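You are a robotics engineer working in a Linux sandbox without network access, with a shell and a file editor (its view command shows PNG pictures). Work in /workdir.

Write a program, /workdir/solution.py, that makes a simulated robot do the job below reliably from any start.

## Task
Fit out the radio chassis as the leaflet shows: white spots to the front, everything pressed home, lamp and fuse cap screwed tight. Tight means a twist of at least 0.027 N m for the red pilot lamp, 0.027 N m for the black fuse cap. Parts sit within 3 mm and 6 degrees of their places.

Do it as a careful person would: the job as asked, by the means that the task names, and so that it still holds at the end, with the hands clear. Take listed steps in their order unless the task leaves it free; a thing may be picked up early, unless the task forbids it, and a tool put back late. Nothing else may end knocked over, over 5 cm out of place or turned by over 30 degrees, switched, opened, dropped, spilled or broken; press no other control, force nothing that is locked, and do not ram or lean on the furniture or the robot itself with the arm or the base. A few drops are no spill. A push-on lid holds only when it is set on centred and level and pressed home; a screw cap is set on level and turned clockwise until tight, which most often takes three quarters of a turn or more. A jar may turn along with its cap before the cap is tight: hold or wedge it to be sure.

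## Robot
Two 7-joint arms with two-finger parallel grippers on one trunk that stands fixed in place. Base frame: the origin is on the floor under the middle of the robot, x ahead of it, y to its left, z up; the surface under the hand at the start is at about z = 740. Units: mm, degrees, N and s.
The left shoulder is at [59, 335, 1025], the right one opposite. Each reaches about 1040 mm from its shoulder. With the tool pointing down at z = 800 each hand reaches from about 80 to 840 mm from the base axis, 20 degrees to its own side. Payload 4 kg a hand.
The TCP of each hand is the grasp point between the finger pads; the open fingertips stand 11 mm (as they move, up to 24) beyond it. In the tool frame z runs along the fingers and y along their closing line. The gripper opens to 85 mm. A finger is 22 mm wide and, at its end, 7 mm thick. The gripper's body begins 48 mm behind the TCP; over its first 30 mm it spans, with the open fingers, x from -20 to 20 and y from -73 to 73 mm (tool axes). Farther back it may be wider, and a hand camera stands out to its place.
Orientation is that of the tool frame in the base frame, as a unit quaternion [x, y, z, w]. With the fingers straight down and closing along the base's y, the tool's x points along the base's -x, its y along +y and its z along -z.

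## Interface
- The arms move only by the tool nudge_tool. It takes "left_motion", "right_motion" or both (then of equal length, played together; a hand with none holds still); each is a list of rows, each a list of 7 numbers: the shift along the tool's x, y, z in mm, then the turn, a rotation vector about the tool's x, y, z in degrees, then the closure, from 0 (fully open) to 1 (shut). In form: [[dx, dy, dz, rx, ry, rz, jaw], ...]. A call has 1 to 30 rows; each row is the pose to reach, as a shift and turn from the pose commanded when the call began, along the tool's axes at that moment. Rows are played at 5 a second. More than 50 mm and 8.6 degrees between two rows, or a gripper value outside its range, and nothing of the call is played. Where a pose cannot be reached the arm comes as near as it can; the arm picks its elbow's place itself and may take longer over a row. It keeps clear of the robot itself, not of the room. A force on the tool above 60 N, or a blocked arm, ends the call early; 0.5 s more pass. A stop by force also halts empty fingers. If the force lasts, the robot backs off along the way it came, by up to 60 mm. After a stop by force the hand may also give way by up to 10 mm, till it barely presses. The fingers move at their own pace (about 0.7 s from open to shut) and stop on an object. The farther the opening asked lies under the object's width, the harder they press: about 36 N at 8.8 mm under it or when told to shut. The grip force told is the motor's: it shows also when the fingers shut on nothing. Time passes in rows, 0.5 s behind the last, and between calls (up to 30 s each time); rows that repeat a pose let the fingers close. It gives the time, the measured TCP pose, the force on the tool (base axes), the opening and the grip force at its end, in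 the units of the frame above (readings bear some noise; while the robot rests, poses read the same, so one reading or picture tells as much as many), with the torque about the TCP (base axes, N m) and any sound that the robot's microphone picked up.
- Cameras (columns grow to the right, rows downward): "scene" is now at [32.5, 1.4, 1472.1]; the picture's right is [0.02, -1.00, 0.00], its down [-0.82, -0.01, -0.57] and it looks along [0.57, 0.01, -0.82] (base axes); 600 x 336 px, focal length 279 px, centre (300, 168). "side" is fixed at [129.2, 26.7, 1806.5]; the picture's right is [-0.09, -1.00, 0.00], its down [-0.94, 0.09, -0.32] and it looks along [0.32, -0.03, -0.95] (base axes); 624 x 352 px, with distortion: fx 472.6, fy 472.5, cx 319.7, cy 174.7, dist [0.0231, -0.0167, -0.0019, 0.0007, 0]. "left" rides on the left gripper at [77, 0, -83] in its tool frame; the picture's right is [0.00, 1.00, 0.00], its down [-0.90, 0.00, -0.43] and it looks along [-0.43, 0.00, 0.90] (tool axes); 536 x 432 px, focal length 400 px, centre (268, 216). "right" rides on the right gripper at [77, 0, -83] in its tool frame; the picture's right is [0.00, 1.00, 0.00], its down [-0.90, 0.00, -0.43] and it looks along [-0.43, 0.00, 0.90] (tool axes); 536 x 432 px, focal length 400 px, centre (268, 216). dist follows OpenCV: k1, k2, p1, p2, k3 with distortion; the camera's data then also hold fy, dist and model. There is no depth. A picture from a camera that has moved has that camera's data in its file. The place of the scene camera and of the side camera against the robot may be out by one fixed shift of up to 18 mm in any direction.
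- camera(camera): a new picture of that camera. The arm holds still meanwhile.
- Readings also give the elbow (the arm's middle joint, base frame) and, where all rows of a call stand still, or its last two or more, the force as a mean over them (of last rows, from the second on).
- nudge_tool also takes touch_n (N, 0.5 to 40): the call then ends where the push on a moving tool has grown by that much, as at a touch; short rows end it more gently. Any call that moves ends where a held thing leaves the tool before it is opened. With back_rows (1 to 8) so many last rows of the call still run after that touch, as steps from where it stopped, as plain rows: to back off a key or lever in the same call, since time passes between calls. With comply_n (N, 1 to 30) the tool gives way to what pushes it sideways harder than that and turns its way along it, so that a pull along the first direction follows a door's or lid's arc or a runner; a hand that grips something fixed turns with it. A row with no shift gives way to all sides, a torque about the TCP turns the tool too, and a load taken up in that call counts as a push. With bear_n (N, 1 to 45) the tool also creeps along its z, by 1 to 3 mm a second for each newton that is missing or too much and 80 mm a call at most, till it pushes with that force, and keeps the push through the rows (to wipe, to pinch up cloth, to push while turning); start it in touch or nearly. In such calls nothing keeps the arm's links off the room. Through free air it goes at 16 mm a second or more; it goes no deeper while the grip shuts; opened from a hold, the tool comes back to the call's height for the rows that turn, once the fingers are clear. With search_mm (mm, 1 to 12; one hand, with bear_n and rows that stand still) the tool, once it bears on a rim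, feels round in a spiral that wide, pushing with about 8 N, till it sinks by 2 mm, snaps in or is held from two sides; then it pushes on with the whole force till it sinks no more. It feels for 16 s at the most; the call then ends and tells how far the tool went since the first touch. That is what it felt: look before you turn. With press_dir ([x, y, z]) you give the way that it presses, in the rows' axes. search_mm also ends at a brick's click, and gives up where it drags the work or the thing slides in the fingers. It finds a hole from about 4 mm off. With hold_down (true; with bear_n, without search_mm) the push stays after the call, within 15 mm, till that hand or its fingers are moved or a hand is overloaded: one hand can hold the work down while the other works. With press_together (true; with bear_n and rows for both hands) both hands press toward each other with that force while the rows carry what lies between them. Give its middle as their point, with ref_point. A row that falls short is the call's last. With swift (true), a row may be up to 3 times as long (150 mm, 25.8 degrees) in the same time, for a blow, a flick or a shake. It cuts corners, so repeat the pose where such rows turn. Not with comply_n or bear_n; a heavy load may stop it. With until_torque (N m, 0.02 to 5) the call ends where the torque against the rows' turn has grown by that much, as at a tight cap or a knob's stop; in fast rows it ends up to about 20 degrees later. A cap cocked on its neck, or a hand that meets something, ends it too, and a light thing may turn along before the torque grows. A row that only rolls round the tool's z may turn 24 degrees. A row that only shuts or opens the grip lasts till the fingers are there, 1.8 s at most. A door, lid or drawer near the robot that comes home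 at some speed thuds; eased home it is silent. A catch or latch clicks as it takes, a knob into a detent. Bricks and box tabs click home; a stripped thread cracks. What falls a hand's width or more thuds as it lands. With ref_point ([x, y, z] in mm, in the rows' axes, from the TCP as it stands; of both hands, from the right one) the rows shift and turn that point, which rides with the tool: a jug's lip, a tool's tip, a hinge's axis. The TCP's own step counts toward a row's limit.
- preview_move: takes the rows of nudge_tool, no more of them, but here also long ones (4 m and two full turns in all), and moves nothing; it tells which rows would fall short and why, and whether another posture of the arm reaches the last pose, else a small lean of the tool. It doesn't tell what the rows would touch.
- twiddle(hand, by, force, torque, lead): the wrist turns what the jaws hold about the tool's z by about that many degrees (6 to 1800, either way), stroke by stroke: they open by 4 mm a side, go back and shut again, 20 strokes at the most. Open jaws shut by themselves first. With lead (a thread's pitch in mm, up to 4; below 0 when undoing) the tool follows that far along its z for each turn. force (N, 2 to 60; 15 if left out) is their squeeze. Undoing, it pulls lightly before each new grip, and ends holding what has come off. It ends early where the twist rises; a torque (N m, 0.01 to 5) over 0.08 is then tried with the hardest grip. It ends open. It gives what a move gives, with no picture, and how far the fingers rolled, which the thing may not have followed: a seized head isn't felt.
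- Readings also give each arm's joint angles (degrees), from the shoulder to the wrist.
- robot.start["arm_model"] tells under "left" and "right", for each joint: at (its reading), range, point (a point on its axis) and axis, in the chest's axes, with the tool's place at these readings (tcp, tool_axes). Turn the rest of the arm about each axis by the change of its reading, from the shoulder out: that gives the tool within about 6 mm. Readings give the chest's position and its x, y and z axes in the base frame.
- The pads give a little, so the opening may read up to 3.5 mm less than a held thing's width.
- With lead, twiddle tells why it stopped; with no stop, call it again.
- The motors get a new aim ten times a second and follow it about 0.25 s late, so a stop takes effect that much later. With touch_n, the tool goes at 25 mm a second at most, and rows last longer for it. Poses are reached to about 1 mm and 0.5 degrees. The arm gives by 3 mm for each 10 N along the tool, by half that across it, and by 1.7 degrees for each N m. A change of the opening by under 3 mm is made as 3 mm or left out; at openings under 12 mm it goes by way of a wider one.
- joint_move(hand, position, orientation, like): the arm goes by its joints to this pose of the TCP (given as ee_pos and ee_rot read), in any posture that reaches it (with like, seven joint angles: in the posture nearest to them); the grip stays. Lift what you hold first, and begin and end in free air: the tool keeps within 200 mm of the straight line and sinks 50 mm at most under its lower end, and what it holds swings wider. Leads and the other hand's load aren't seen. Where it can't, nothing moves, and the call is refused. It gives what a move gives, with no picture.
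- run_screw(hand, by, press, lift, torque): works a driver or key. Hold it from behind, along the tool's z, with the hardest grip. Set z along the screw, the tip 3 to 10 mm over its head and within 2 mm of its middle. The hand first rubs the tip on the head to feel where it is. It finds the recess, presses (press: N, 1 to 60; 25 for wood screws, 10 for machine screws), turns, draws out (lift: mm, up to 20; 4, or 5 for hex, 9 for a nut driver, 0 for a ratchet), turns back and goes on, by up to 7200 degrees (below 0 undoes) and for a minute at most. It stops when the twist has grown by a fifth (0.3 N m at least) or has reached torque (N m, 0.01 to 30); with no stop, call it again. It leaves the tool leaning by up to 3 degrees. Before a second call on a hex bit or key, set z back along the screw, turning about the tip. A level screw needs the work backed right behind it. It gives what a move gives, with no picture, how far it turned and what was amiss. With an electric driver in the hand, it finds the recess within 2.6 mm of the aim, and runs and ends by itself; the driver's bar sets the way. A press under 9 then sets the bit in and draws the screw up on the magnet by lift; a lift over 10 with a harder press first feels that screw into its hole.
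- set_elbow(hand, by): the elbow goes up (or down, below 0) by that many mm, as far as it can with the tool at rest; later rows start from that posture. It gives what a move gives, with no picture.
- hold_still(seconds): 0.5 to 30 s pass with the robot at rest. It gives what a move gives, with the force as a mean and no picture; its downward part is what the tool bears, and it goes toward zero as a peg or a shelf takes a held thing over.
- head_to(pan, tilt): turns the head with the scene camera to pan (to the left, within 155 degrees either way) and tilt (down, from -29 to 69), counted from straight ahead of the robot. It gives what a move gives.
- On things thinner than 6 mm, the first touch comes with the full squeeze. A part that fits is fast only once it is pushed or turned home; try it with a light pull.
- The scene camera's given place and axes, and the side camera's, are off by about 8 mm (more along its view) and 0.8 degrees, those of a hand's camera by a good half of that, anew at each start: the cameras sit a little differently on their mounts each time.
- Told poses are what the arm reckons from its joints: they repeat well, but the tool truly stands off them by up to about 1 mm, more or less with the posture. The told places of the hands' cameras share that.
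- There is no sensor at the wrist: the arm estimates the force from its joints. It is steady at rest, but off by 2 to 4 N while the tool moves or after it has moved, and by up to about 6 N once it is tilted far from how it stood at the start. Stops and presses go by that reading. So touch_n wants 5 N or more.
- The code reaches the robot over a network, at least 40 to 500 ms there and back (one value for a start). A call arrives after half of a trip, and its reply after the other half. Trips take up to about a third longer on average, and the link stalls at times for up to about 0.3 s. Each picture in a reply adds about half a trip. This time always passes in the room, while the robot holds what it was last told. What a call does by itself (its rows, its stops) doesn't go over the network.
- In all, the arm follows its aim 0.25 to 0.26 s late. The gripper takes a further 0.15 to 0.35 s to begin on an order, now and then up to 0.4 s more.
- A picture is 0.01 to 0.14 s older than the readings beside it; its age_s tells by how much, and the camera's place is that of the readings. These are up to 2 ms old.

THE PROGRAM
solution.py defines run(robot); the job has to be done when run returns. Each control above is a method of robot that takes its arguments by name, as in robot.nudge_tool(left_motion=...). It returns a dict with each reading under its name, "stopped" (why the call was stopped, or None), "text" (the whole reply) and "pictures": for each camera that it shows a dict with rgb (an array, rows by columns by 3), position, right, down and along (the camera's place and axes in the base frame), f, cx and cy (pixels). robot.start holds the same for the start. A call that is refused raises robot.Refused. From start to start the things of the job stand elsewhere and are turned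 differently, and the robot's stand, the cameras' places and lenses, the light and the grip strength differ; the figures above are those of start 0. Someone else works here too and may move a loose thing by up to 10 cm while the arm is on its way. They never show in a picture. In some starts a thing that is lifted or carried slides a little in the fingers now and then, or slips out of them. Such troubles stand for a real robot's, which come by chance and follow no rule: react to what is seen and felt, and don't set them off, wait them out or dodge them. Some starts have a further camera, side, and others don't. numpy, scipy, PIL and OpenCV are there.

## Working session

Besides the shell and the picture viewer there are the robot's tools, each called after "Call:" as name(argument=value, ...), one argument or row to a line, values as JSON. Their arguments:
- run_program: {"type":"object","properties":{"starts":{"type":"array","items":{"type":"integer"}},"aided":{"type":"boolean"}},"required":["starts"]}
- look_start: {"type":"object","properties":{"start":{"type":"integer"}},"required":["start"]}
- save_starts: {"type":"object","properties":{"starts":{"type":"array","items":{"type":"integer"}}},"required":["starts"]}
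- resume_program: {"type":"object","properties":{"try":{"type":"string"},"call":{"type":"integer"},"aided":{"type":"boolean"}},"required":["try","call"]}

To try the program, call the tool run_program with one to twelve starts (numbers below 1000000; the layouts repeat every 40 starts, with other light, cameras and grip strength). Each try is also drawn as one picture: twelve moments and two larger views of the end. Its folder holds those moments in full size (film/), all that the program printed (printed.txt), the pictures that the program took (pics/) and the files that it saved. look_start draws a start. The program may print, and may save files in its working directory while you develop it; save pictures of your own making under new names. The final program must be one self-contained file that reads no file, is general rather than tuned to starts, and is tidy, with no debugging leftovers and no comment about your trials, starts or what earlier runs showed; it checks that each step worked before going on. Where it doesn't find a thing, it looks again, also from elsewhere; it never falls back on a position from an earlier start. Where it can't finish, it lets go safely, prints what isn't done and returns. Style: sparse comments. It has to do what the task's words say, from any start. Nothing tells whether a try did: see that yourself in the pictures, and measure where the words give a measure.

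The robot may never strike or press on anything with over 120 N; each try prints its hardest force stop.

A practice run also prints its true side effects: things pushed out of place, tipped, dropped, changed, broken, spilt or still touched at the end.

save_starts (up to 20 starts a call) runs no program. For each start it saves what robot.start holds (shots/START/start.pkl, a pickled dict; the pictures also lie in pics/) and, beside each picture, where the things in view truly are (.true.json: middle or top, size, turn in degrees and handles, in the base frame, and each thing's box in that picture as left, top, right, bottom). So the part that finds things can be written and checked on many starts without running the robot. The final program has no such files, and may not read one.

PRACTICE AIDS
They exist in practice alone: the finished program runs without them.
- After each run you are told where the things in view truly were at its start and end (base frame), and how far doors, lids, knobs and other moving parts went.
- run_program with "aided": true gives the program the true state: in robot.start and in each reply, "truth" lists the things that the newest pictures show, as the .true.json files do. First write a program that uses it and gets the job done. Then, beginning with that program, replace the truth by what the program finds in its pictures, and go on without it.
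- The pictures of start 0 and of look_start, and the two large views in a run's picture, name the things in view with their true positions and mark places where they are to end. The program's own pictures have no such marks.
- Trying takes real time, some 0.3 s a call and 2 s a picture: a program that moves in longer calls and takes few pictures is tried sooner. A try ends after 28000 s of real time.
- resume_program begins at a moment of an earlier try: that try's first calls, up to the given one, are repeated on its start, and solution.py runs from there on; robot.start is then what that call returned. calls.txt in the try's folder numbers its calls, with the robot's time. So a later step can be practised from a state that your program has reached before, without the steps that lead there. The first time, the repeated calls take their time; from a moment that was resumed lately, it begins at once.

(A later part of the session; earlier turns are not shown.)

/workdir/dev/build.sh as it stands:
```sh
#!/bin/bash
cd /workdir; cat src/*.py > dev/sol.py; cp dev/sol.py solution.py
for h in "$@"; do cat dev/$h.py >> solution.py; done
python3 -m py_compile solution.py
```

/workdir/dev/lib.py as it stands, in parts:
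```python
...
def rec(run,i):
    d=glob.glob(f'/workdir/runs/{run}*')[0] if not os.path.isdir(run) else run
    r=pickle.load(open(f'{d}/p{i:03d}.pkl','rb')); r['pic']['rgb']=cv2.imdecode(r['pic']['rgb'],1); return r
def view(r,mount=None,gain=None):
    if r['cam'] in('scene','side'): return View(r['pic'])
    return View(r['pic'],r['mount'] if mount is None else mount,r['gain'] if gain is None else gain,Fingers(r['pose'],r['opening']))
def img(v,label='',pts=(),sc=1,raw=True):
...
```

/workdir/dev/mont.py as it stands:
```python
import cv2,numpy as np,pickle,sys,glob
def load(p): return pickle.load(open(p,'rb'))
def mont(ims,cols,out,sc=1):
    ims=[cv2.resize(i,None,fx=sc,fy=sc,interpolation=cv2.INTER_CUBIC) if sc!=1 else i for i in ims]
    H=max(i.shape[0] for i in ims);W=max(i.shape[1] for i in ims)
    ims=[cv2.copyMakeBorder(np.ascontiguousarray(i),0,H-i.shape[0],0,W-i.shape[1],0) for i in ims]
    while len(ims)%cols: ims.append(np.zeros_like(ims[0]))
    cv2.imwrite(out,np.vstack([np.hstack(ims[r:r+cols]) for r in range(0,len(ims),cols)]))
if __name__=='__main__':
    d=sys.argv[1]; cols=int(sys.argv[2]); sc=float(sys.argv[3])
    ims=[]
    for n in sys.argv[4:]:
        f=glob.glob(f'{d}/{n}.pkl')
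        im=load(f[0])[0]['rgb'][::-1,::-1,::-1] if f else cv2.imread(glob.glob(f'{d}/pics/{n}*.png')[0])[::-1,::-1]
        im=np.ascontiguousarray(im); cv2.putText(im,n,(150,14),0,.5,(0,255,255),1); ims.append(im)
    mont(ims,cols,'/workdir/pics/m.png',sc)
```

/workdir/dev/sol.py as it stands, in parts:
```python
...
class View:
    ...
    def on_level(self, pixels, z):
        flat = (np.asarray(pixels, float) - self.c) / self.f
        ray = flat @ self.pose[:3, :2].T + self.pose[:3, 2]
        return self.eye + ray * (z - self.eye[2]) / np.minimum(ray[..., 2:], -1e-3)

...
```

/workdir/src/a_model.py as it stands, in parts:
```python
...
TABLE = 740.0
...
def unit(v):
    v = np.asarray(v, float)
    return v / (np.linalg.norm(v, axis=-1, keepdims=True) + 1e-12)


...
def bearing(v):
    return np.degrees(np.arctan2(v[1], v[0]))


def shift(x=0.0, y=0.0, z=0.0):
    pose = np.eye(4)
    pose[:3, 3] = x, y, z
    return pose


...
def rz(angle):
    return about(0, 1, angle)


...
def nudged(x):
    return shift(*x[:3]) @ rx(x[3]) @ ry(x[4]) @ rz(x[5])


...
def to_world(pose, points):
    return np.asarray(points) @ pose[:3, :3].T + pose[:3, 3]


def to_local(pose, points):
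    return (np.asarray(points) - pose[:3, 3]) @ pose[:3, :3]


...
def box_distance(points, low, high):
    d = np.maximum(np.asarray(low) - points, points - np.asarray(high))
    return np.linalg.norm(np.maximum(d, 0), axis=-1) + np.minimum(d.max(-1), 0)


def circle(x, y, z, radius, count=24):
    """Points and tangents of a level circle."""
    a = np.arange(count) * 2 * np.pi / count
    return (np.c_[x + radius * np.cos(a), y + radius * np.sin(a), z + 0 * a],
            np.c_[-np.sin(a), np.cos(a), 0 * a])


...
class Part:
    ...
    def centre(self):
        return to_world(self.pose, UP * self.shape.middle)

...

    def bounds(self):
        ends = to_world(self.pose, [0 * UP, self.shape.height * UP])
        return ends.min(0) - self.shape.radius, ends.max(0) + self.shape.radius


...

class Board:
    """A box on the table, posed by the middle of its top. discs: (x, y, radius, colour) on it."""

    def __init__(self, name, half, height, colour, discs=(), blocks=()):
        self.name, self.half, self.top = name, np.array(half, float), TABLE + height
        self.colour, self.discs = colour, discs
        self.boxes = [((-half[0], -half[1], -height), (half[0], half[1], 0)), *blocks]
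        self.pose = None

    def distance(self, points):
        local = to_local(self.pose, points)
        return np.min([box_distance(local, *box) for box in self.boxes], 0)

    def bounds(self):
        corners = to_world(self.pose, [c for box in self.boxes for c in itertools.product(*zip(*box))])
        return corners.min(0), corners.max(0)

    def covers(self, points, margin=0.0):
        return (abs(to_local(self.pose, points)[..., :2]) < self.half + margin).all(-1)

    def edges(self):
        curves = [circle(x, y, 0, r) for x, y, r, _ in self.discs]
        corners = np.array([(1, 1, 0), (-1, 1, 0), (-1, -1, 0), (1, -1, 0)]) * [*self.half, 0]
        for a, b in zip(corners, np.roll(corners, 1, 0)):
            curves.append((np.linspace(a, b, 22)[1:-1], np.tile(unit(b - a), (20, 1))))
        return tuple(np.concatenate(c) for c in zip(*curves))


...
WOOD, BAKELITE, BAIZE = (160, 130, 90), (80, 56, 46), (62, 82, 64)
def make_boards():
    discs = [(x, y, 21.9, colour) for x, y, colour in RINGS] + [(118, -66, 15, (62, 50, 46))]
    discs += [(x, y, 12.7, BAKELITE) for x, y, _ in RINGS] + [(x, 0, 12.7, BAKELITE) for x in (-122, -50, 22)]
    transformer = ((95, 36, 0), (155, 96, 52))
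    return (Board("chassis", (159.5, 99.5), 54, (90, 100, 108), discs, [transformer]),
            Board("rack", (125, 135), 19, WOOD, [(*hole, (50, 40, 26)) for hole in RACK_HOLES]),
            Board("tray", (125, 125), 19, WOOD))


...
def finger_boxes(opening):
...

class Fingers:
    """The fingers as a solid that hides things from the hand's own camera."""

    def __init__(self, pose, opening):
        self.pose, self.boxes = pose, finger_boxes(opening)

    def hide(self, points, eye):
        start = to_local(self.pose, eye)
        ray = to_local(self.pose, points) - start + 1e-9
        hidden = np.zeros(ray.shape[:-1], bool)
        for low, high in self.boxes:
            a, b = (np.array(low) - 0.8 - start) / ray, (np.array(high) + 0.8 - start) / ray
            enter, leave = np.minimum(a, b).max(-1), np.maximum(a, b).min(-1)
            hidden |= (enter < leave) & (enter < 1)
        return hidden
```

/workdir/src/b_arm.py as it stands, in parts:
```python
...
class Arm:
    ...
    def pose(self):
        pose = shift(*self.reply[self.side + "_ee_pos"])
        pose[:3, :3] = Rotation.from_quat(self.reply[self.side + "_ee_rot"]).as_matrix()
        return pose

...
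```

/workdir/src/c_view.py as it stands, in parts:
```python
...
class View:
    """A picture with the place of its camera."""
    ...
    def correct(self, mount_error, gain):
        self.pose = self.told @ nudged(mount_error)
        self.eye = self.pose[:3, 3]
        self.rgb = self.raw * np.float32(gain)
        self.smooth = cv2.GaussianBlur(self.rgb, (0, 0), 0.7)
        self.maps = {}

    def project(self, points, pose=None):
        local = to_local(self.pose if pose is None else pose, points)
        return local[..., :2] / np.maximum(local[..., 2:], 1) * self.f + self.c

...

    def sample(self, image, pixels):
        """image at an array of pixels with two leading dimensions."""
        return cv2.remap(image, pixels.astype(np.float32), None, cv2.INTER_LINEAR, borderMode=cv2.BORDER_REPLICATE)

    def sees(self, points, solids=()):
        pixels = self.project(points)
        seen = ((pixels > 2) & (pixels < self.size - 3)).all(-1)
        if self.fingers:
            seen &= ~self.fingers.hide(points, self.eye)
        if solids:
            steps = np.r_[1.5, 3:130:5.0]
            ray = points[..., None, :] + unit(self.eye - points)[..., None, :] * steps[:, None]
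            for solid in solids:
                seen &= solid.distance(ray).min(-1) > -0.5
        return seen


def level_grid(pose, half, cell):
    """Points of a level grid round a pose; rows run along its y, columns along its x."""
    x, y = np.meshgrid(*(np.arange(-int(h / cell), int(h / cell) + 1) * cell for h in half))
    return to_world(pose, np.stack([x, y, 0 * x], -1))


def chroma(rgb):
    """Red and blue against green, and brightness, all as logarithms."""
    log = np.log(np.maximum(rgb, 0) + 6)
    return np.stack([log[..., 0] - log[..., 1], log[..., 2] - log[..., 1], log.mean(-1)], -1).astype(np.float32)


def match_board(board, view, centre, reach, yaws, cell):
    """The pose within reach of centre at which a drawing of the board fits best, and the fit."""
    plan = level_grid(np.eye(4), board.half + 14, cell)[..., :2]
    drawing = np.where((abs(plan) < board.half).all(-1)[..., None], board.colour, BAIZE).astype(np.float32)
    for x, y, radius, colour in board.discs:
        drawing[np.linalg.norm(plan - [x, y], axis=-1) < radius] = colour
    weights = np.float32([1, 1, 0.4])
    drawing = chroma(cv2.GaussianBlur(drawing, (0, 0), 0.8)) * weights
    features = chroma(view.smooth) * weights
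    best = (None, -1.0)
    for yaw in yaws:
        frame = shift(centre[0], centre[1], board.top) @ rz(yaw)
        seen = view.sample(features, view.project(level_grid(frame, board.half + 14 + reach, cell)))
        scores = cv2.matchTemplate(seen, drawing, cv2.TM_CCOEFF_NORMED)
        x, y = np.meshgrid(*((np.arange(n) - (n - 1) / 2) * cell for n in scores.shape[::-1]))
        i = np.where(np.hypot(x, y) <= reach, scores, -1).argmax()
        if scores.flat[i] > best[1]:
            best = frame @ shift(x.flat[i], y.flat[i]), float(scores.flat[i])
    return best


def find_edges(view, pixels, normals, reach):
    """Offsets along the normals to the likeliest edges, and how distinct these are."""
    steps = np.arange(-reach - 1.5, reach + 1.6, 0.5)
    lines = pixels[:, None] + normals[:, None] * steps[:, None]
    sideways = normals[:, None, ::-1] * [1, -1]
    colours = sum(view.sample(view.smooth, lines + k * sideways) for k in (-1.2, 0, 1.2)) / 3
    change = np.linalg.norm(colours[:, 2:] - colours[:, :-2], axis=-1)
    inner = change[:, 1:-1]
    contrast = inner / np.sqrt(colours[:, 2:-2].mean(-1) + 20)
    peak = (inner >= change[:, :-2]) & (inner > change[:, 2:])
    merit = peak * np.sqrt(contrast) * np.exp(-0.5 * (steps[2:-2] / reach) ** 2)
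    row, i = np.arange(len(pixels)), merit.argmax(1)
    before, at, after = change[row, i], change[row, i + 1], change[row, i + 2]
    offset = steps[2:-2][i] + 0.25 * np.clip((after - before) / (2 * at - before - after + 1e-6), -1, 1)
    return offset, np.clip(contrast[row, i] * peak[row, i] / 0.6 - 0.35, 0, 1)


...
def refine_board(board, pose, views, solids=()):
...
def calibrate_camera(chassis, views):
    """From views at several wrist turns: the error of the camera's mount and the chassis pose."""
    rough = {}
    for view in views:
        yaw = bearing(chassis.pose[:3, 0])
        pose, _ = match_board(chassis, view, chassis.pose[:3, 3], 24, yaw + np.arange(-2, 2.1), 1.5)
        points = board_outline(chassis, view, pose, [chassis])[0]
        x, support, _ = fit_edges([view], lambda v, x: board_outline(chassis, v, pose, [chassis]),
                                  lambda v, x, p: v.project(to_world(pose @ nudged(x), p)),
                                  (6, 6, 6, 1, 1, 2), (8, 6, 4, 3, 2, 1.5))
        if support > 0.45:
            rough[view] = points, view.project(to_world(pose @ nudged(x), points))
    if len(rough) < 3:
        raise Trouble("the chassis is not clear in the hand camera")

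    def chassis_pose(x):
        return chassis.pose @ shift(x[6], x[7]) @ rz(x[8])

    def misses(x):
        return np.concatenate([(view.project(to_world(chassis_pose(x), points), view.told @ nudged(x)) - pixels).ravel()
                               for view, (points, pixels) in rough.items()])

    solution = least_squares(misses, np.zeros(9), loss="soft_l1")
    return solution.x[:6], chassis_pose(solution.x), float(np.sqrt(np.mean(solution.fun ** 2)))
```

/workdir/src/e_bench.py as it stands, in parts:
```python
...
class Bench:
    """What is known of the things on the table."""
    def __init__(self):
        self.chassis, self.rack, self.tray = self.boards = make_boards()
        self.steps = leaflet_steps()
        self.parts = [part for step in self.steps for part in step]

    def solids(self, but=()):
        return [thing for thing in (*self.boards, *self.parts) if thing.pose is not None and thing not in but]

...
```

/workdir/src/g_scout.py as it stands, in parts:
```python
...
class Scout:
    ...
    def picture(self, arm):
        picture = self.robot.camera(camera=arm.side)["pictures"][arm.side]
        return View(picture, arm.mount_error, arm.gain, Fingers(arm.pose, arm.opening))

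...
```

View /workdir/pics/m.png

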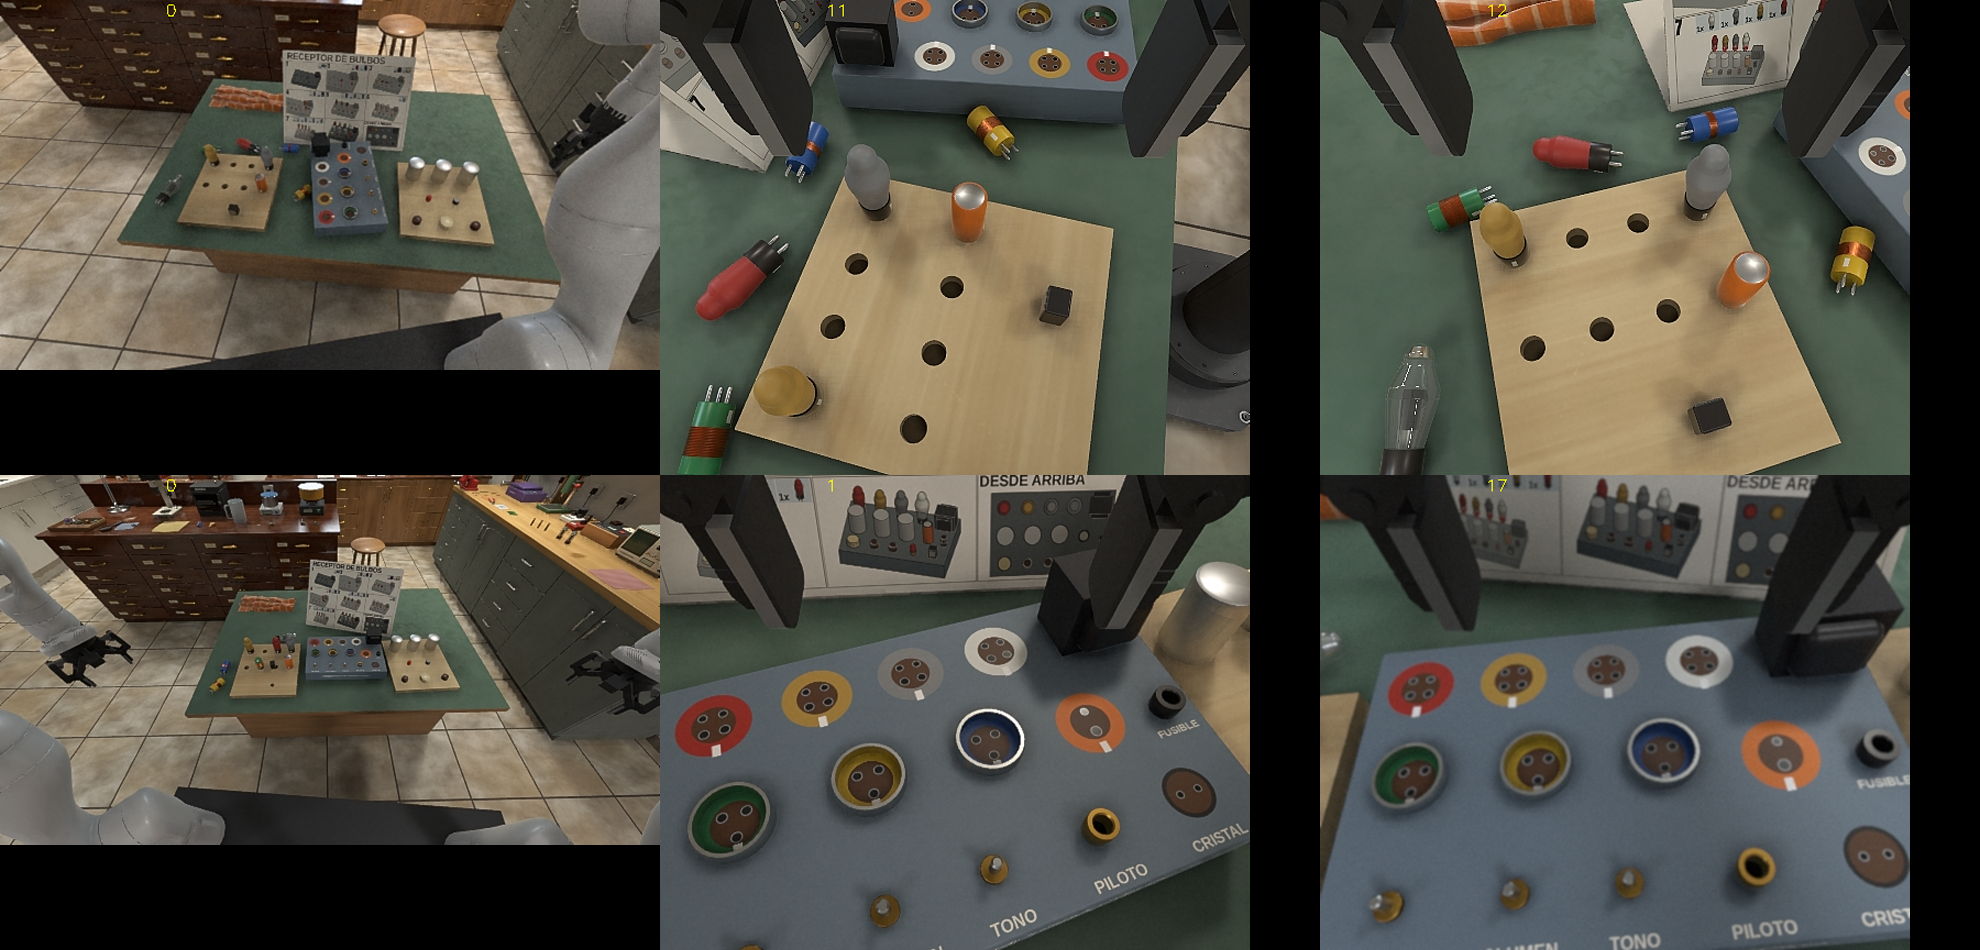

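```bash
cd /workdir; cat > /tmp/a.py <<'EOF'
import sys;sys.path.insert(0,'dev')
from lib import *
v=view(rec('011_start53',12),np.array([ 3.08,-1.29,-2.05,-0.25,0.06,-0.27]))
f=lambda x,y:[535-(x-1320)/1.1,431-y/1.1]
a=v.on_level([f(1668,109),f(1625,4),f(1788,90)],740);print(a,np.linalg.norm(a[0]-a[1]))
s=view(rec('011_start53',0))
px=np.array([(283,143),(404,151),(284,50),(416,57)])/1.1
b=s.on_level(px[:2],740);print(b,np.linalg.norm(b[0]-b[1]))
for z in range(940,1060,20):
    t=s.on_level(px[2:],z); print(z,np.linalg.norm(t[0]-t[1]),t.mean(0)-b.mean(0))
print(s.on_level(np.array([(119,240),(558,280),(212,80),(492,96)])/1.1,740))
EOF
python3 /tmp/a.py
```

```text
[[ 822.22   12.46  740.  ]
 [1003.26  -35.79  740.  ]
 [ 776.58 -127.09  740.  ]] 187.36391523324977
[[ 830.27   38.76  740.  ]
 [ 725.88 -384.34  740.  ]] 435.79220582032656
940 483.2953717010403 [274.3  -64.85 200.  ]
960 465.3156331704956 [236.49 -56.52 220.  ]
980 447.33589463995094 [198.69 -48.19 240.  ]
1000 429.35615610940624 [160.89 -39.87 260.  ]
1020 411.3764175788617 [123.08 -31.54 280.  ]
1040 393.3966790483169 [ 85.28 -23.21 300.  ]
[[ 505.24  513.02  740.  ]
 [ 219.55 -633.19  740.  ]
 [1287.93  335.4   740.  ]
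 [ 987.89 -854.59  740.  ]]
```

```bash
cd /workdir && python3 - <<'EOF'
p='src/a_model.py'; s=open(p).read()
a=s.index('class Board:'); b=s.index('RINGS = ')
s=s[:a]+'''class Blocks:
    """A solid made of boxes, each given by its lowest and highest corner."""

    def __init__(self, boxes, pose=None):
        self.boxes, self.pose = np.array(boxes, float), pose
        self.corners = np.array([list(itertools.product(*box.T)) for box in self.boxes])

    def distance(self, points):
        local = to_local(self.pose, points)
        return np.min([box_distance(local, *box) for box in self.boxes], 0)

    def bounds(self):
        corners = to_world(self.pose, self.corners)
        return corners.min((0, 1)), corners.max((0, 1))

    def hides(self, points, eye, margin=-0.3):
        start = to_local(self.pose, eye)
        ray = np.moveaxis(to_local(self.pose, points) - start + 1e-9, -1, 0)
        hidden = np.zeros(points.shape[:-1], bool)
        for low, high in self.boxes + [[-margin], [margin]] - start:
            enter, leave = 0.0, 1.0
            for k in range(3):
                a, b = low[k] / ray[k], high[k] / ray[k]
                enter, leave = np.maximum(enter, np.minimum(a, b)), np.minimum(leave, np.maximum(a, b))
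            hidden |= enter < leave
        return hidden


class Board(Blocks):
    """A box on the table, posed by the middle of its top. discs: (x, y, radius, colour) on it."""

    def __init__(self, name, half, height, colour, discs=(), blocks=()):
        super().__init__([((-half[0], -half[1], -height), (half[0], half[1], 0)), *blocks])
        self.name, self.half, self.top = name, np.array(half, float), TABLE + height
        self.colour, self.discs = colour, discs

    def covers(self, points, margin=0.0):
        return (abs(to_local(self.pose, points)[..., :2]) < self.half + margin).all(-1)

    def edges(self):
        curves = [circle(x, y, 0, r) for x, y, r, _ in self.discs]
        corners = np.array([(1, 1, 0), (-1, 1, 0), (-1, -1, 0), (1, -1, 0)]) * [*self.half, 0]
        for a, b in zip(corners, np.roll(corners, 1, 0)):
            curves.append((np.linspace(a, b, 22)[1:-1], np.tile(unit(b - a), (20, 1))))
        return tuple(np.concatenate(c) for c in zip(*curves))


'''+s[b:]
s=s[:s.index('\n\nclass Fingers:')]
s=s.replace('''    def bounds(self):
        ends =''','''    def hides(self, points, eye):
        toward = unit(eye - points)
        along = ((self.centre - points) * toward).sum(-1, keepdims=True)
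        near = np.linalg.norm(points + along * toward - self.centre, axis=-1) < self.shape.height / 2 + 12
        steps = np.maximum(along[near] + np.linspace(-0.6, 0.6, 31) * (self.shape.height + 10), 1.5)
        hidden = np.zeros(near.shape, bool)
        hidden[near] = (self.distance(points[near][:, None] + toward[near][:, None] * steps[..., None]) < 0.5).any(-1)
        return hidden

    def bounds(self):
        ends =''')
s=s.replace('''            Board("tray", (125, 125), 19, WOOD))''','''            Board("tray", (125, 125), 19, WOOD),
            Board("leaflet", (213, 20), 0, (120, 118, 108), blocks=wedge))''')
s=s.replace('''    return (Board("chassis"''','''    wedge = [((-216, 18 * i - 21, 0), (216, 170, 35 * i + 35)) for i in range(8)]
    return (Board("chassis"''')
open(p,'w').write(s)

p='src/c_view.py'; s=open(p).read()
a=s.index('    def sees(self'); b=s.index('def level_grid')
s=s[:a]+'''    def sees(self, points, solids=()):
        pixels = self.project(points)
        seen = ((pixels > 2) & (pixels < self.size - 3)).all(-1)
        if self.fingers:
            seen[seen] = ~self.fingers.hides(points[seen], self.eye, 0.8)
        for solid in solids:
            seen[seen] = ~solid.hides(points[seen], self.eye)
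        return seen


'''+s[b:]
a=s.index('def match_board'); b=s.index('def find_edges')
s=s[:a]+'''def plan_photo(views, grid, solids=()):
    """The mean chroma that the views show at a grid of points; nan where none sees."""
    total, weight = 0.0, 0.0
    for view in views:
        seen = view.sees(grid, solids)[..., None]
        total, weight = total + seen * chroma(view.sample(view.smooth, view.project(grid))), weight + seen
    return np.float32(np.where(weight > 0, total / np.maximum(weight, 1), np.nan))


def match_board(board, views, centre, reach, yaws, cell, solids=()):
    """The pose within reach of centre at which a drawing of the board fits best, and the fit."""
    plan = level_grid(np.eye(4), board.half + 14, cell)[..., :2]
    inside = (abs(plan) < board.half).all(-1)
    if board.top == TABLE:
        inside = np.logical_or.accumulate(inside)
    drawing = np.where(inside[..., None], board.colour, BAIZE).astype(np.float32)
    for x, y, radius, colour in board.discs:
        drawing[np.linalg.norm(plan - [x, y], axis=-1) < radius] = colour
    weights = np.float32([1, 1, 0.4])
    drawing = chroma(cv2.GaussianBlur(drawing, (0, 0), 0.8)) * weights
    origin = shift(centre[0], centre[1], board.top)
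    grid = level_grid(origin, [np.hypot(*board.half + 14) + reach] * 2, cell)
    photo = plan_photo(views, grid, solids) * weights
    photo = np.where(np.isnan(photo), drawing.mean((0, 1)), photo)
    best = (None, -1.0)
    for yaw in yaws:
        cells = level_grid(rz(yaw), board.half + 14 + reach, cell)[..., :2] / cell + len(grid) // 2
        scores = cv2.matchTemplate(View.sample(photo, cells), drawing, cv2.TM_CCOEFF_NORMED)
        x, y = np.meshgrid(*((np.arange(n) - (n - 1) / 2) * cell for n in scores.shape[::-1]))
        i = np.where(np.hypot(x, y) <= reach, scores, -1).argmax()
        if scores.flat[i] > best[1]:
            best = origin @ rz(yaw) @ shift(x.flat[i], y.flat[i]), float(scores.flat[i])
    return best


'''+s[b:]
s=s.replace('''    def sample(self, image, pixels):''','''    @staticmethod
    def sample(image, pixels):''')
s=s.replace("match_board(chassis, view, chassis.pose[:3, 3], 24, yaw + np.arange(-2, 2.1), 1.5)","match_board(chassis, [view], chassis.pose[:3, 3], 24, yaw + np.arange(-2, 2.1), 2)")
s=s.replace('''        return np.concatenate([(view.project(to_world(chassis_pose(x), points), view.told @ nudged(x)) - pixels).ravel()
                               for view, (points, pixels) in rough.items()])
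''','''        seen = [view.project(to_world(chassis_pose(x), points), view.told @ nudged(x)) - pixels
                for view, (points, pixels) in rough.items()]
        return np.r_[np.concatenate(seen).ravel(), x[:6] / [3, 3, 3, 0.25, 0.25, 0.25]]
''').replace("        if support > 0.45:","        DBG.append(round(support,2))\n        if support > 0.45:")+"DBG=[]\n"
open(p,'w').write(s)
for p in ('src/g_scout.py','dev/lib.py'):
    s=open(p).read()
    s=s.replace("Fingers(arm.pose, arm.opening)","Blocks(finger_boxes(arm.opening), arm.pose)").replace("Fingers(r['pose'],r['opening'])","Blocks(finger_boxes(r['opening']),r['pose'])")
    open(p,'w').write(s)
s=open('src/e_bench.py').read().replace("self.chassis, self.rack, self.tray =","self.chassis, self.rack, self.tray, self.leaflet =");open('src/e_bench.py','w').write(s)
EOF
dev/build.sh; cat > dev/t_cal.py <<'EOF'
from lib import *
out={}
for run in sorted(glob.glob('runs/01[12]_*')):
    b=Bench(); ch=b.chassis; r0=rec(run,0); T={t['name']:t for t in r0['truth']}; sv=[view(r0)]
    t=time.time()
    p0,_=match_board(ch,sv,(560,0),350,range(0,360,5),6); c=p0[:3,3]; ch.pose=p0
    b.rack.pose,s1=match_board(b.tray,sv,c+[0,330,0],230,range(0,90,5),6)
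    b.tray.pose,s2=match_board(b.tray,sv,c-[0,330,0],230,range(0,90,5),6)
    l0,s3=match_board(b.leaflet,sv,c+[220,0,0],200,range(-130,-49,4),6,b.solids())
    print(run[-2:],'scene',np.array([_,s1,s2,s3]),round(time.time()-t,1)); o=out[run]={}
    allv=[]
    for side,ids,sw,board in (('left',range(1,7),range(7,13),b.rack),('right',range(17,23),range(23,26),b.tray)):
        vs=[view(rec(run,i)) for i in ids]; t=time.time(); DBG.clear()
        ch.pose,sc=match_board(ch,vs,p0[:3,3],60,bearing(p0[:3,0])+np.arange(-8,8.1,2),3)
        m,p,res=calibrate_camera(ch,vs); ch.pose=p; o[side]=m
        for v in vs: v.correct(m,np.ones(3))
        ws=[view(rec(run,i),m) for i in sw]; y=bearing(board.pose[:3,0])
        q,s=match_board(board,ws,board.pose[:3,3],80,[y+k+d for k in range(0,360 if board.discs else 90,90) for d in range(-10,11,2)],3,[ch])
        board.pose,sup,n=refine_board(board,q,ws,[ch])
        allv+=vs+ws
        l,sl=match_board(b.leaflet,allv,l0[:3,3]+p[:3,3]-c,40,bearing(l0[:3,0])+np.arange(-6,6.1,1),3,[ch,b.rack,b.tray])
        print('   ',round(sc,2),DBG,round(res,2),board.name,round(s,2),round(sup,2),(board.pose-q)[:2,3],round(bearing(q[:3,0])),'leaf',round(sl,2),to_local(l,l0[:3,3]+p[:3,3]-c)[:2].round(),round(bearing(l[:3,0])),round(bearing(l0[:3,0])),round(time.time()-t,1))
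    b.leaflet.pose=l; o['boards']=[x.pose for x in b.boards]
pickle.dump(out,open('dev/boards.pkl','wb'))
EOF
python3 dev/t_cal.py
```

```text
53 scene [0.66 0.56 0.65 0.35] 0.4
    0.7 [0.92, 0.97, 0.96, 0.95, 0.96, 0.98] 0.11 rack 0.77 0.73 [0.79 0.52] -105 leaf 0.28 [15. 15.] -80 -86 0.7
    0.68 [0.92, 0.91, 0.85, 0.96, 0.95, 0.95] 0.15 tray 0.63 0.75 [ 3.76 -1.6 ] 75 leaf 0.3 [-27.  12.] -92 -86 0.5
62 scene [0.65 0.48 0.63 0.43] 0.3
    0.65 [0.86, 0.91, 0.83, 0.78, 0.94, 0.91] 0.32 rack 0.55 0.56 [-1.34  0.51] -85 leaf 0.31 [30. 24.] -100 -94 0.6
    0.68 [0.93, 0.8, 0.82, 0.91, 0.9, 0.86] 0.25 tray 0.63 0.72 [1.56 0.27] 10 leaf 0.29 [27. 27.] -100 -94 0.5
42 scene [0.61 0.46 0.59 0.34] 0.3
    0.72 [0.97, 0.96, 0.9, 0.86, 0.92, 0.92] 0.18 rack 0.65 0.72 [-0.54 -0.77] -79 leaf 0.3 [27. -6.] -84 -90 0.7
    0.68 [0.96, 0.91, 0.94, 0.99, 0.97, 0.95] 0.16 tray 0.63 0.73 [3.87 0.54] 5 leaf 0.34 [33. -6.] -84 -90 0.6
44 scene [0.63 0.54 0.58 0.44] 0.4
    0.65 [0.96, 0.92, 0.87, 0.92, 0.95, 0.96] 0.23 rack 0.67 0.69 [1.   1.96] -78 leaf 0.57 [-3. -3.] -88 -90 0.7
    0.65 [0.88, 0.9, 0.8, 0.87, 0.91, 0.92] 0.25 tray 0.65 0.74 [1.99 1.56] 12 leaf 0.6 [-27.  -3.] -89 -90 0.6
49 scene [0.68 0.46 0.58 0.53] 0.4
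    0.7 [0.94, 0.85, 0.85, 0.95, 0.94, 0.95] 0.29 rack 0.7 0.79 [-0.42  0.83] -96 leaf 0.61 [ 6. -9.] -100 -102 0.7
    0.5 [0.96, 0.92, 0.93, 0.9, 0.98, 0.96] 0.31 tray 0.61 0.72 [3.37 1.64] 87 leaf 0.59 [ 0. -9.] -99 -102 0.6
56 scene [0.63 0.51 0.59 0.44] 0.4
    0.64 [0.9, 0.92, 0.97, 0.96, 0.96, 0.96] 0.18 rack 0.72 0.82 [-2.5   0.92] -77 leaf 0.5 [-18. -24.] -80 -86 0.6
    0.71 [0.89, 0.93, 0.94, 0.87, 0.93, 0.93] 0.24 tray 0.65 0.71 [2.   0.35] 17 leaf 0.61 [-15. -24.] -80 -86 0.5
58 scene [0.66 0.52 0.64 0.41] 0.4
    0.69 [0.94, 0.92, 0.92, 0.96, 0.94, 0.96] 0.24 rack 0.66 0.64 [-0.6  -0.25] -97 leaf 0.53 [-30.  -9.] -108 -106 0.7
    0.74 [0.92, 0.91, 0.96, 0.92, 0.96, 0.92] 0.29 tray 0.63 0.74 [ 2.29 -0.32] 85 leaf 0.66 [-36.  -9.] -108 -106 0.6
63 scene [0.62 0.51 0.65 0.62] 0.4
    0.65 [0.91, 0.98, 0.95, 0.93, 0.97, 0.97] 0.28 rack 0.63 0.59 [-1.14 -0.73] -104 leaf 0.62 [ 18. -12.] -105 -106 0.7
    0.66 [0.9, 0.83, 0.9, 0.95, 0.89, 0.91] 0.3 tray 0.61 0.71 [ 3.55 -0.69] 77 leaf 0.63 [ 18. -12.] -105 -106 0.6
66 scene [0.56 0.54 0.59 0.41] 0.4
    0.66 [0.87, 0.96, 0.97, 0.92, 0.93, 0.93] 0.27 rack 0.7 0.72 [ 0.67 -0.04] -76 leaf 0.55 [-27.  -3.] -83 -82 0.6
    0.65 [0.82, 0.89, 0.96, 0.95, 0.94, 0.94] 0.32 tray 0.62 0.71 [3.68 1.16] 14 leaf 0.57 [-39.  -3.] -83 -82 0.5
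67 scene [0.69 0.59 0.62 0.5 ] 0.4
    0.66 [0.96, 0.95, 0.98, 0.97, 0.97, 0.98] 0.16 rack 0.74 0.79 [-0.34  0.14] -88 leaf 0.59 [-36.  -9.] -101 -102 0.7
    0.7 [0.94, 0.94, 0.95, 0.91, 0.97, 0.96] 0.19 tray 0.62 0.71 [ 3.52 -0.21] 87 leaf 0.58 [-36. -12.] -102 -102 0.6
70 scene [0.63 0.57 0.64 0.55] 0.4
    0.61 [0.95, 0.45, 0.25, 0.34, 0.97, 0.97] 0.15 rack 0.68 0.61 [ 0.91 -0.03] -85 leaf 0.62 [-12.  -6.] -100 -98 0.7
    0.64 [0.87, 0.91, 0.82, 0.86, 0.89, 0.9] 0.33 tray 0.64 0.74 [1.55 0.31] 7 leaf 0.66 [-39.  -6.] -100 -98 0.6
73 scene [0.61 0.52 0.6  0.49] 0.4
    0.67 [0.97, 0.93, 0.9, 0.96, 0.98, 0.97] 0.23 rack 0.66 0.67 [-0.97  1.14] -88 leaf 0.62 [15. -6.] -76 -78 0.7
    0.67 [0.87, 0.93, 0.82, 0.87, 0.91, 0.93] 0.17 tray 0.62 0.73 [ 3.06 -0.6 ] 2 leaf 0.65 [ 0. -6.] -76 -78 0.6
76 scene [0.67 0.47 0.62 0.57] 0.3
    0.67 [0.95, 0.92, 0.93, 0.96, 0.97, 0.98] 0.19 rack 0.68 0.73 [-0.58  0.35] -102 leaf 0.63 [-18.  -0.] -116 -118 0.6
    0.67 [0.96, 0.94, 0.9, 0.92, 0.98, 0.97] 0.25 tray 0.6 0.73 [ 3.49 -1.17] 83 leaf 0.67 [-36.   0.] -115 -118 0.5
79 scene [0.71 0.51 0.61 0.5 ] 0.4
    0.64 [0.95, 0.91, 0.92, 0.95, 0.98, 0.97] 0.26 rack 0.66 0.66 [0.3  1.74] -90 leaf 0.56 [ 30. -12.] -97 -98 0.7
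    0.63 [0.94, 0.95, 0.9, 0.89, 0.93, 0.93] 0.31 tray 0.61 0.71 [3.36 0.91] 2 leaf 0.6 [ -6. -12.] -97 -98 0.6
```

```bash
cd /workdir; sed -n 4,12p runs/012_start70/log.txt | cut -c1-150; cat > /tmp/a.py <<'EOF'
import sys;sys.path.insert(0,'dev')
from lib import *
B=pickle.load(open('dev/boards.pkl','rb'))
run='runs/012_start70'; b=Bench()
for x,p in zip(b.boards,B[run]['boards']): x.pose=p
P=[(to_world(x.pose,x.edges()[0]),(0,255,255)) for x in b.boards]
ims=[img(view(rec(run,i),B[run]['left' if i<17 else 'right']),i,P) for i in (2,3,4,23,24,25)]
mont(ims,3,'pics/m.png',1.1)
EOF
python3 /tmp/a.py
```

```text
#4 t=13 l nudge20  p=657.5,-4.3,943.1 a=-4,-7,165 w=85.1 F=-1,-0,0 q=20,54,-27,45,24,77,156  
#5 PIC1 left
#6 t=16 l nudge11  p=657.6,-3.8,942.6 a=-4,-7,-105 w=85.1 F=-3,1,-1 q=25,52,-11,45,10,76,72  
#7 PIC2 left
#8 t=20 l nudge11  p=657.0,-3.7,942.1 a=-4,-7,-15 w=85.1 F=-2,-0,-0 q=31,52,5,46,-5,75,-12  
#9 PIC3 left
#10 t=23 l nudge11  p=657.2,-3.8,941.7 a=-4,-7,75 w=85.1 F=-0,-0,1 q=37,52,24,46,-20,76,-95  
#11 PIC4 left
#12 t=25 l nudge5  p=658.2,51.0,1039.9 a=-4,-7,75 w=85.1 F=-0,-2,-0 q=32,47,24,39,-19,89,-92  
```

View /workdir/pics/m.png

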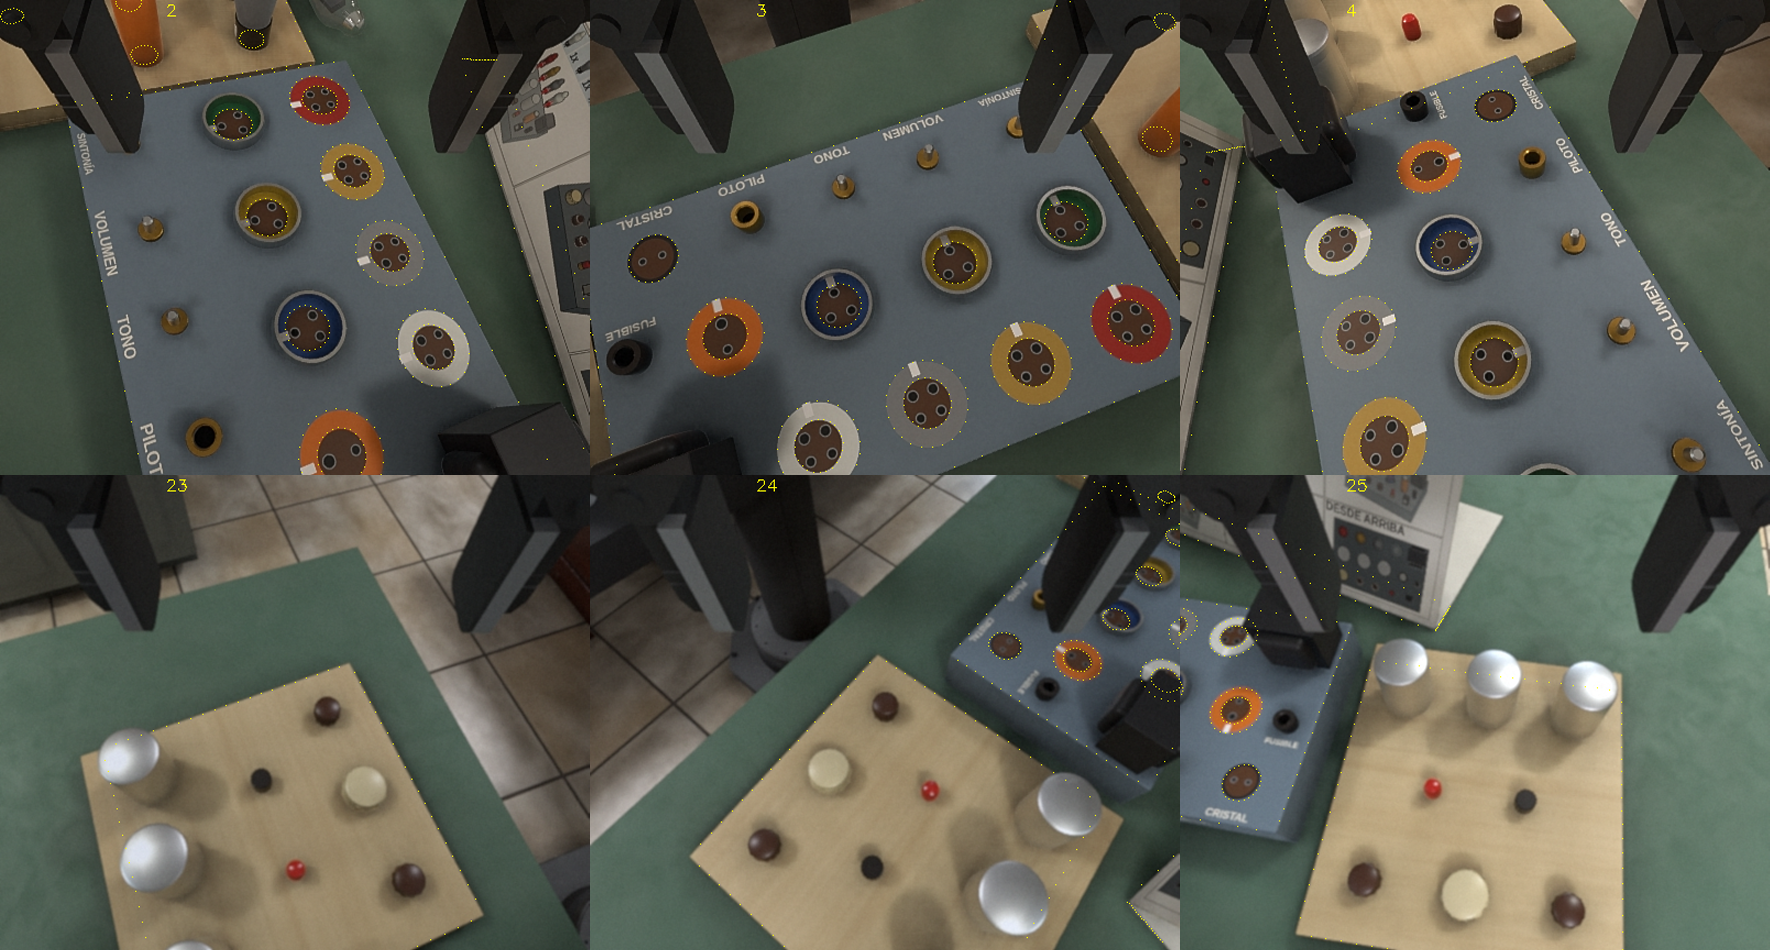

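```bash
cd /workdir; sed -i 's/Board("tray", (125, 125)/Board("tray", (125, 135)/' src/a_model.py; sed -i 's/(6, 6, 6, 1, 1, 2), (8, 6, 4, 3, 2, 1.5))/(6, 6, 10, 0.6, 0.6, 2), (12, 10, 8, 6, 4, 3, 2, 1.5))/' src/c_view.py; dev/build.sh; sed -i 's/range(0,90,5)/range(0,180,6)/g; s/else 90,90/else 180,90/' dev/t_cal.py; python3 dev/t_cal.py | grep -A2 -E "^(70|62)"; cat > dev/t_col.py <<'EOF'
from lib import *
B=pickle.load(open('dev/boards.pkl','rb'))
NM={'black fuse cap':'fuse cap','red pilot lamp':'pilot lamp','tuning knob':'tuning knob','small radio knob':'volume knob','black crystal holder':'crystal','orange capacitor':'capacitor','green plug-in coil':'green coil','yellow plug-in coil':'yellow coil','blue plug-in coil':'blue coil','screening can':'can over the green coil','red radio valve':'red valve','gold radio valve':'gold valve'}
for run,o in B.items():
    b=Bench()
    for x,p in zip(b.boards,o['boards']): x.pose=p
    for side,ids in (('left',range(1,17)),('right',range(17,26))):
        rows=[]
        for i in ids:
            v=view(rec(run,i),o[side]); row=[]
            for g,sol in ((level_grid(b.chassis.pose,b.chassis.half-5,6),[b.chassis]),(level_grid((b.rack if side=='left' else b.tray).pose,b.rack.half-5,6),[b.chassis]),(level_grid(shift(*b.chassis.pose[:2,3],740),(200,520),8),b.boards)):
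                s=v.sees(g,sol); row.append(np.median(chroma(v.sample(v.rgb,v.project(g)))[s],0) if s.sum()>300 else [np.nan]*3)
            rows.append(np.ravel(row))
        rows=np.array(rows); print(run[-2:],side[0],np.nanmean(rows,0),(np.nanstd(rows,0)*100).round())
print(B['runs/012_start70']['left'])
EOF
python3 dev/t_col.py
```

```text
62 scene [0.65 0.45 0.6  0.43] 0.4
    0.65 [0.86, 0.91, 0.83, 0.78, 0.94, 0.92] 0.32 rack 0.57 0.56 [-2.46  0.87] -84 leaf 0.31 [30. 24.] -100 -94 0.7
    0.68 [0.92, 0.81, 0.82, 0.91, 0.9, 0.86] 0.26 tray 0.71 0.81 [0.67 1.97] 100 leaf 0.29 [27. 27.] -100 -94 0.6
--
70 scene [0.63 0.54 0.61 0.55] 0.4
    0.61 [0.95, 0.94, 0.94, 0.97, 0.98, 0.97] 0.14 rack 0.67 0.61 [ 0.74 -1.27] -86 leaf 0.62 [-12.  -6.] -100 -98 0.7
    0.64 [0.87, 0.91, 0.81, 0.85, 0.87, 0.9] 0.33 tray 0.73 0.88 [0.18 0.98] 96 leaf 0.66 [-39.  -6.] -100 -98 0.6
53 l [-0.08  0.04  4.69  0.14 -0.3   4.93 -0.17 -0.17  4.39] [1. 0. 3. 1. 1. 6. 1. 0. 7.]
53 r [-0.07  0.03  4.49  0.14 -0.29  4.92 -0.16 -0.18  4.31] [ 1.  0.  8.  0.  0.  3.  1.  0. 17.]
62 l [-0.07  0.04  4.59  0.16 -0.29  4.81 -0.16 -0.17  4.33] [1. 0. 5. 0. 1. 5. 1. 1. 7.]
62 r [-0.07  0.03  4.55  0.15 -0.29  4.92 -0.16 -0.18  4.39] [ 1.  1.  4.  0.  0.  6.  1.  0. 12.]
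42 l [-0.01 -0.01  4.68  0.2  -0.34  4.97 -0.1  -0.21  4.43] [1. 0. 3. 0. 1. 5. 1. 1. 4.]
42 r [-0.03 -0.02  4.5   0.18 -0.34  4.94 -0.12 -0.23  4.35] [ 1.  0.  4.  0.  0.  3.  0.  0. 12.]
44 l [-0.05  0.02  4.57  0.17 -0.31  4.86 -0.14 -0.19  4.31] [1. 0. 5. 0. 1. 7. 1. 0. 7.]
44 r [-0.    0.01  4.48  0.21 -0.32  4.96 -0.09 -0.21  4.35] [ 1.  0.  6.  0.  1.  4.  1.  0. 12.]
49 l [-0.06  0.03  4.63  0.17 -0.3   4.78 -0.16 -0.17  4.27] [1. 1. 7. 0. 1. 4. 1. 0. 9.]
49 r [-0.04  0.02  4.62  0.18 -0.31  5.01 -0.13 -0.2   4.45] [ 1.  0.  4.  0.  0.  2.  1.  0. 13.]
56 l [-0.08  0.01  4.6   0.14 -0.32  5.   -0.16 -0.19  4.42] [1. 0. 5. 0. 0. 5. 1. 1. 6.]
56 r [-0.08  0.01  4.61  0.13 -0.31  5.08 -0.17 -0.2   4.45] [ 0.  0.  6.  0.  0.  7.  1.  0. 15.]
58 l [ 0.01 -0.01  4.55  0.24 -0.35  4.82 -0.08 -0.23  4.27] [1. 0. 5. 0. 1. 4. 1. 1. 7.]
58 r [-0.08  0.05  4.53  0.13 -0.28  4.96 -0.18 -0.17  4.31] [ 0.  0.  8.  0.  1.  9.  1.  0. 20.]
63 l [-0.05  0.02  4.61  0.19 -0.33  4.73 -0.13 -0.2   4.29] [ 1.  1.  5.  0.  0.  6.  1.  1. 12.]
63 r [-0.08  0.03  4.4   0.14 -0.3   4.71 -0.17 -0.18  4.22] [ 1.  0.  4.  0.  0.  5.  1.  0. 10.]
66 l [-0.17  0.08  4.5   0.06 -0.25  4.77 -0.27 -0.12  4.21] [1. 1. 5. 0. 0. 2. 1. 0. 8.]
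66 r [-0.06  0.02  4.44  0.16 -0.3   4.89 -0.15 -0.19  4.26] [ 1.  1.  3.  0.  0.  7.  1.  1. 14.]
67 l [-0.06  0.02  4.65  0.18 -0.32  4.85 -0.14 -0.19  4.32] [0. 0. 6. 0. 1. 5. 1. 1. 7.]
67 r [-0.02  0.    4.65  0.2  -0.32  4.96 -0.1  -0.21  4.43] [ 1.  0.  4.  0.  0. 11.  1.  0. 13.]
70 l [-0.06  0.03  4.6   0.17 -0.31  4.75 -0.15 -0.18  4.27] [1. 1. 6. 0. 0. 4. 1. 0. 8.]
70 r [-0.11  0.09  4.6   0.11 -0.24  4.96 -0.2  -0.13  4.36] [ 0.  0.  6.  0.  0.  7.  0.  0. 13.]
73 l [-0.04  0.03  4.65  0.19 -0.3   4.89 -0.12 -0.18  4.37] [0. 0. 4. 0. 0. 5. 1. 0. 6.]
73 r [-0.05  0.05  4.57  0.16 -0.27  5.02 -0.14 -0.16  4.44] [ 1.  0.  4.  0.  0.  7.  1.  0. 12.]
76 l [-0.08  0.05  4.63  0.16 -0.3   4.8  -0.16 -0.16  4.31] [1. 1. 2. 0. 1. 4. 1. 0. 7.]
76 r [-0.09  0.04  4.53  0.14 -0.29  4.84 -0.18 -0.17  4.37] [ 1.  0.  5.  0.  1.  8.  1.  1. 13.]
79 l [-0.06 -0.01  4.46  0.18 -0.35  4.61 -0.15 -0.22  4.11] [0. 0. 4. 0. 1. 4. 1. 0. 7.]
79 r [-0.11  0.04  4.55  0.11 -0.29  4.8  -0.2  -0.18  4.29] [ 0.  0.  7.  0.  0. 10.  1.  0. 11.]
[ -1.53  -3.38 -16.45   0.13  -0.52   0.28]
```

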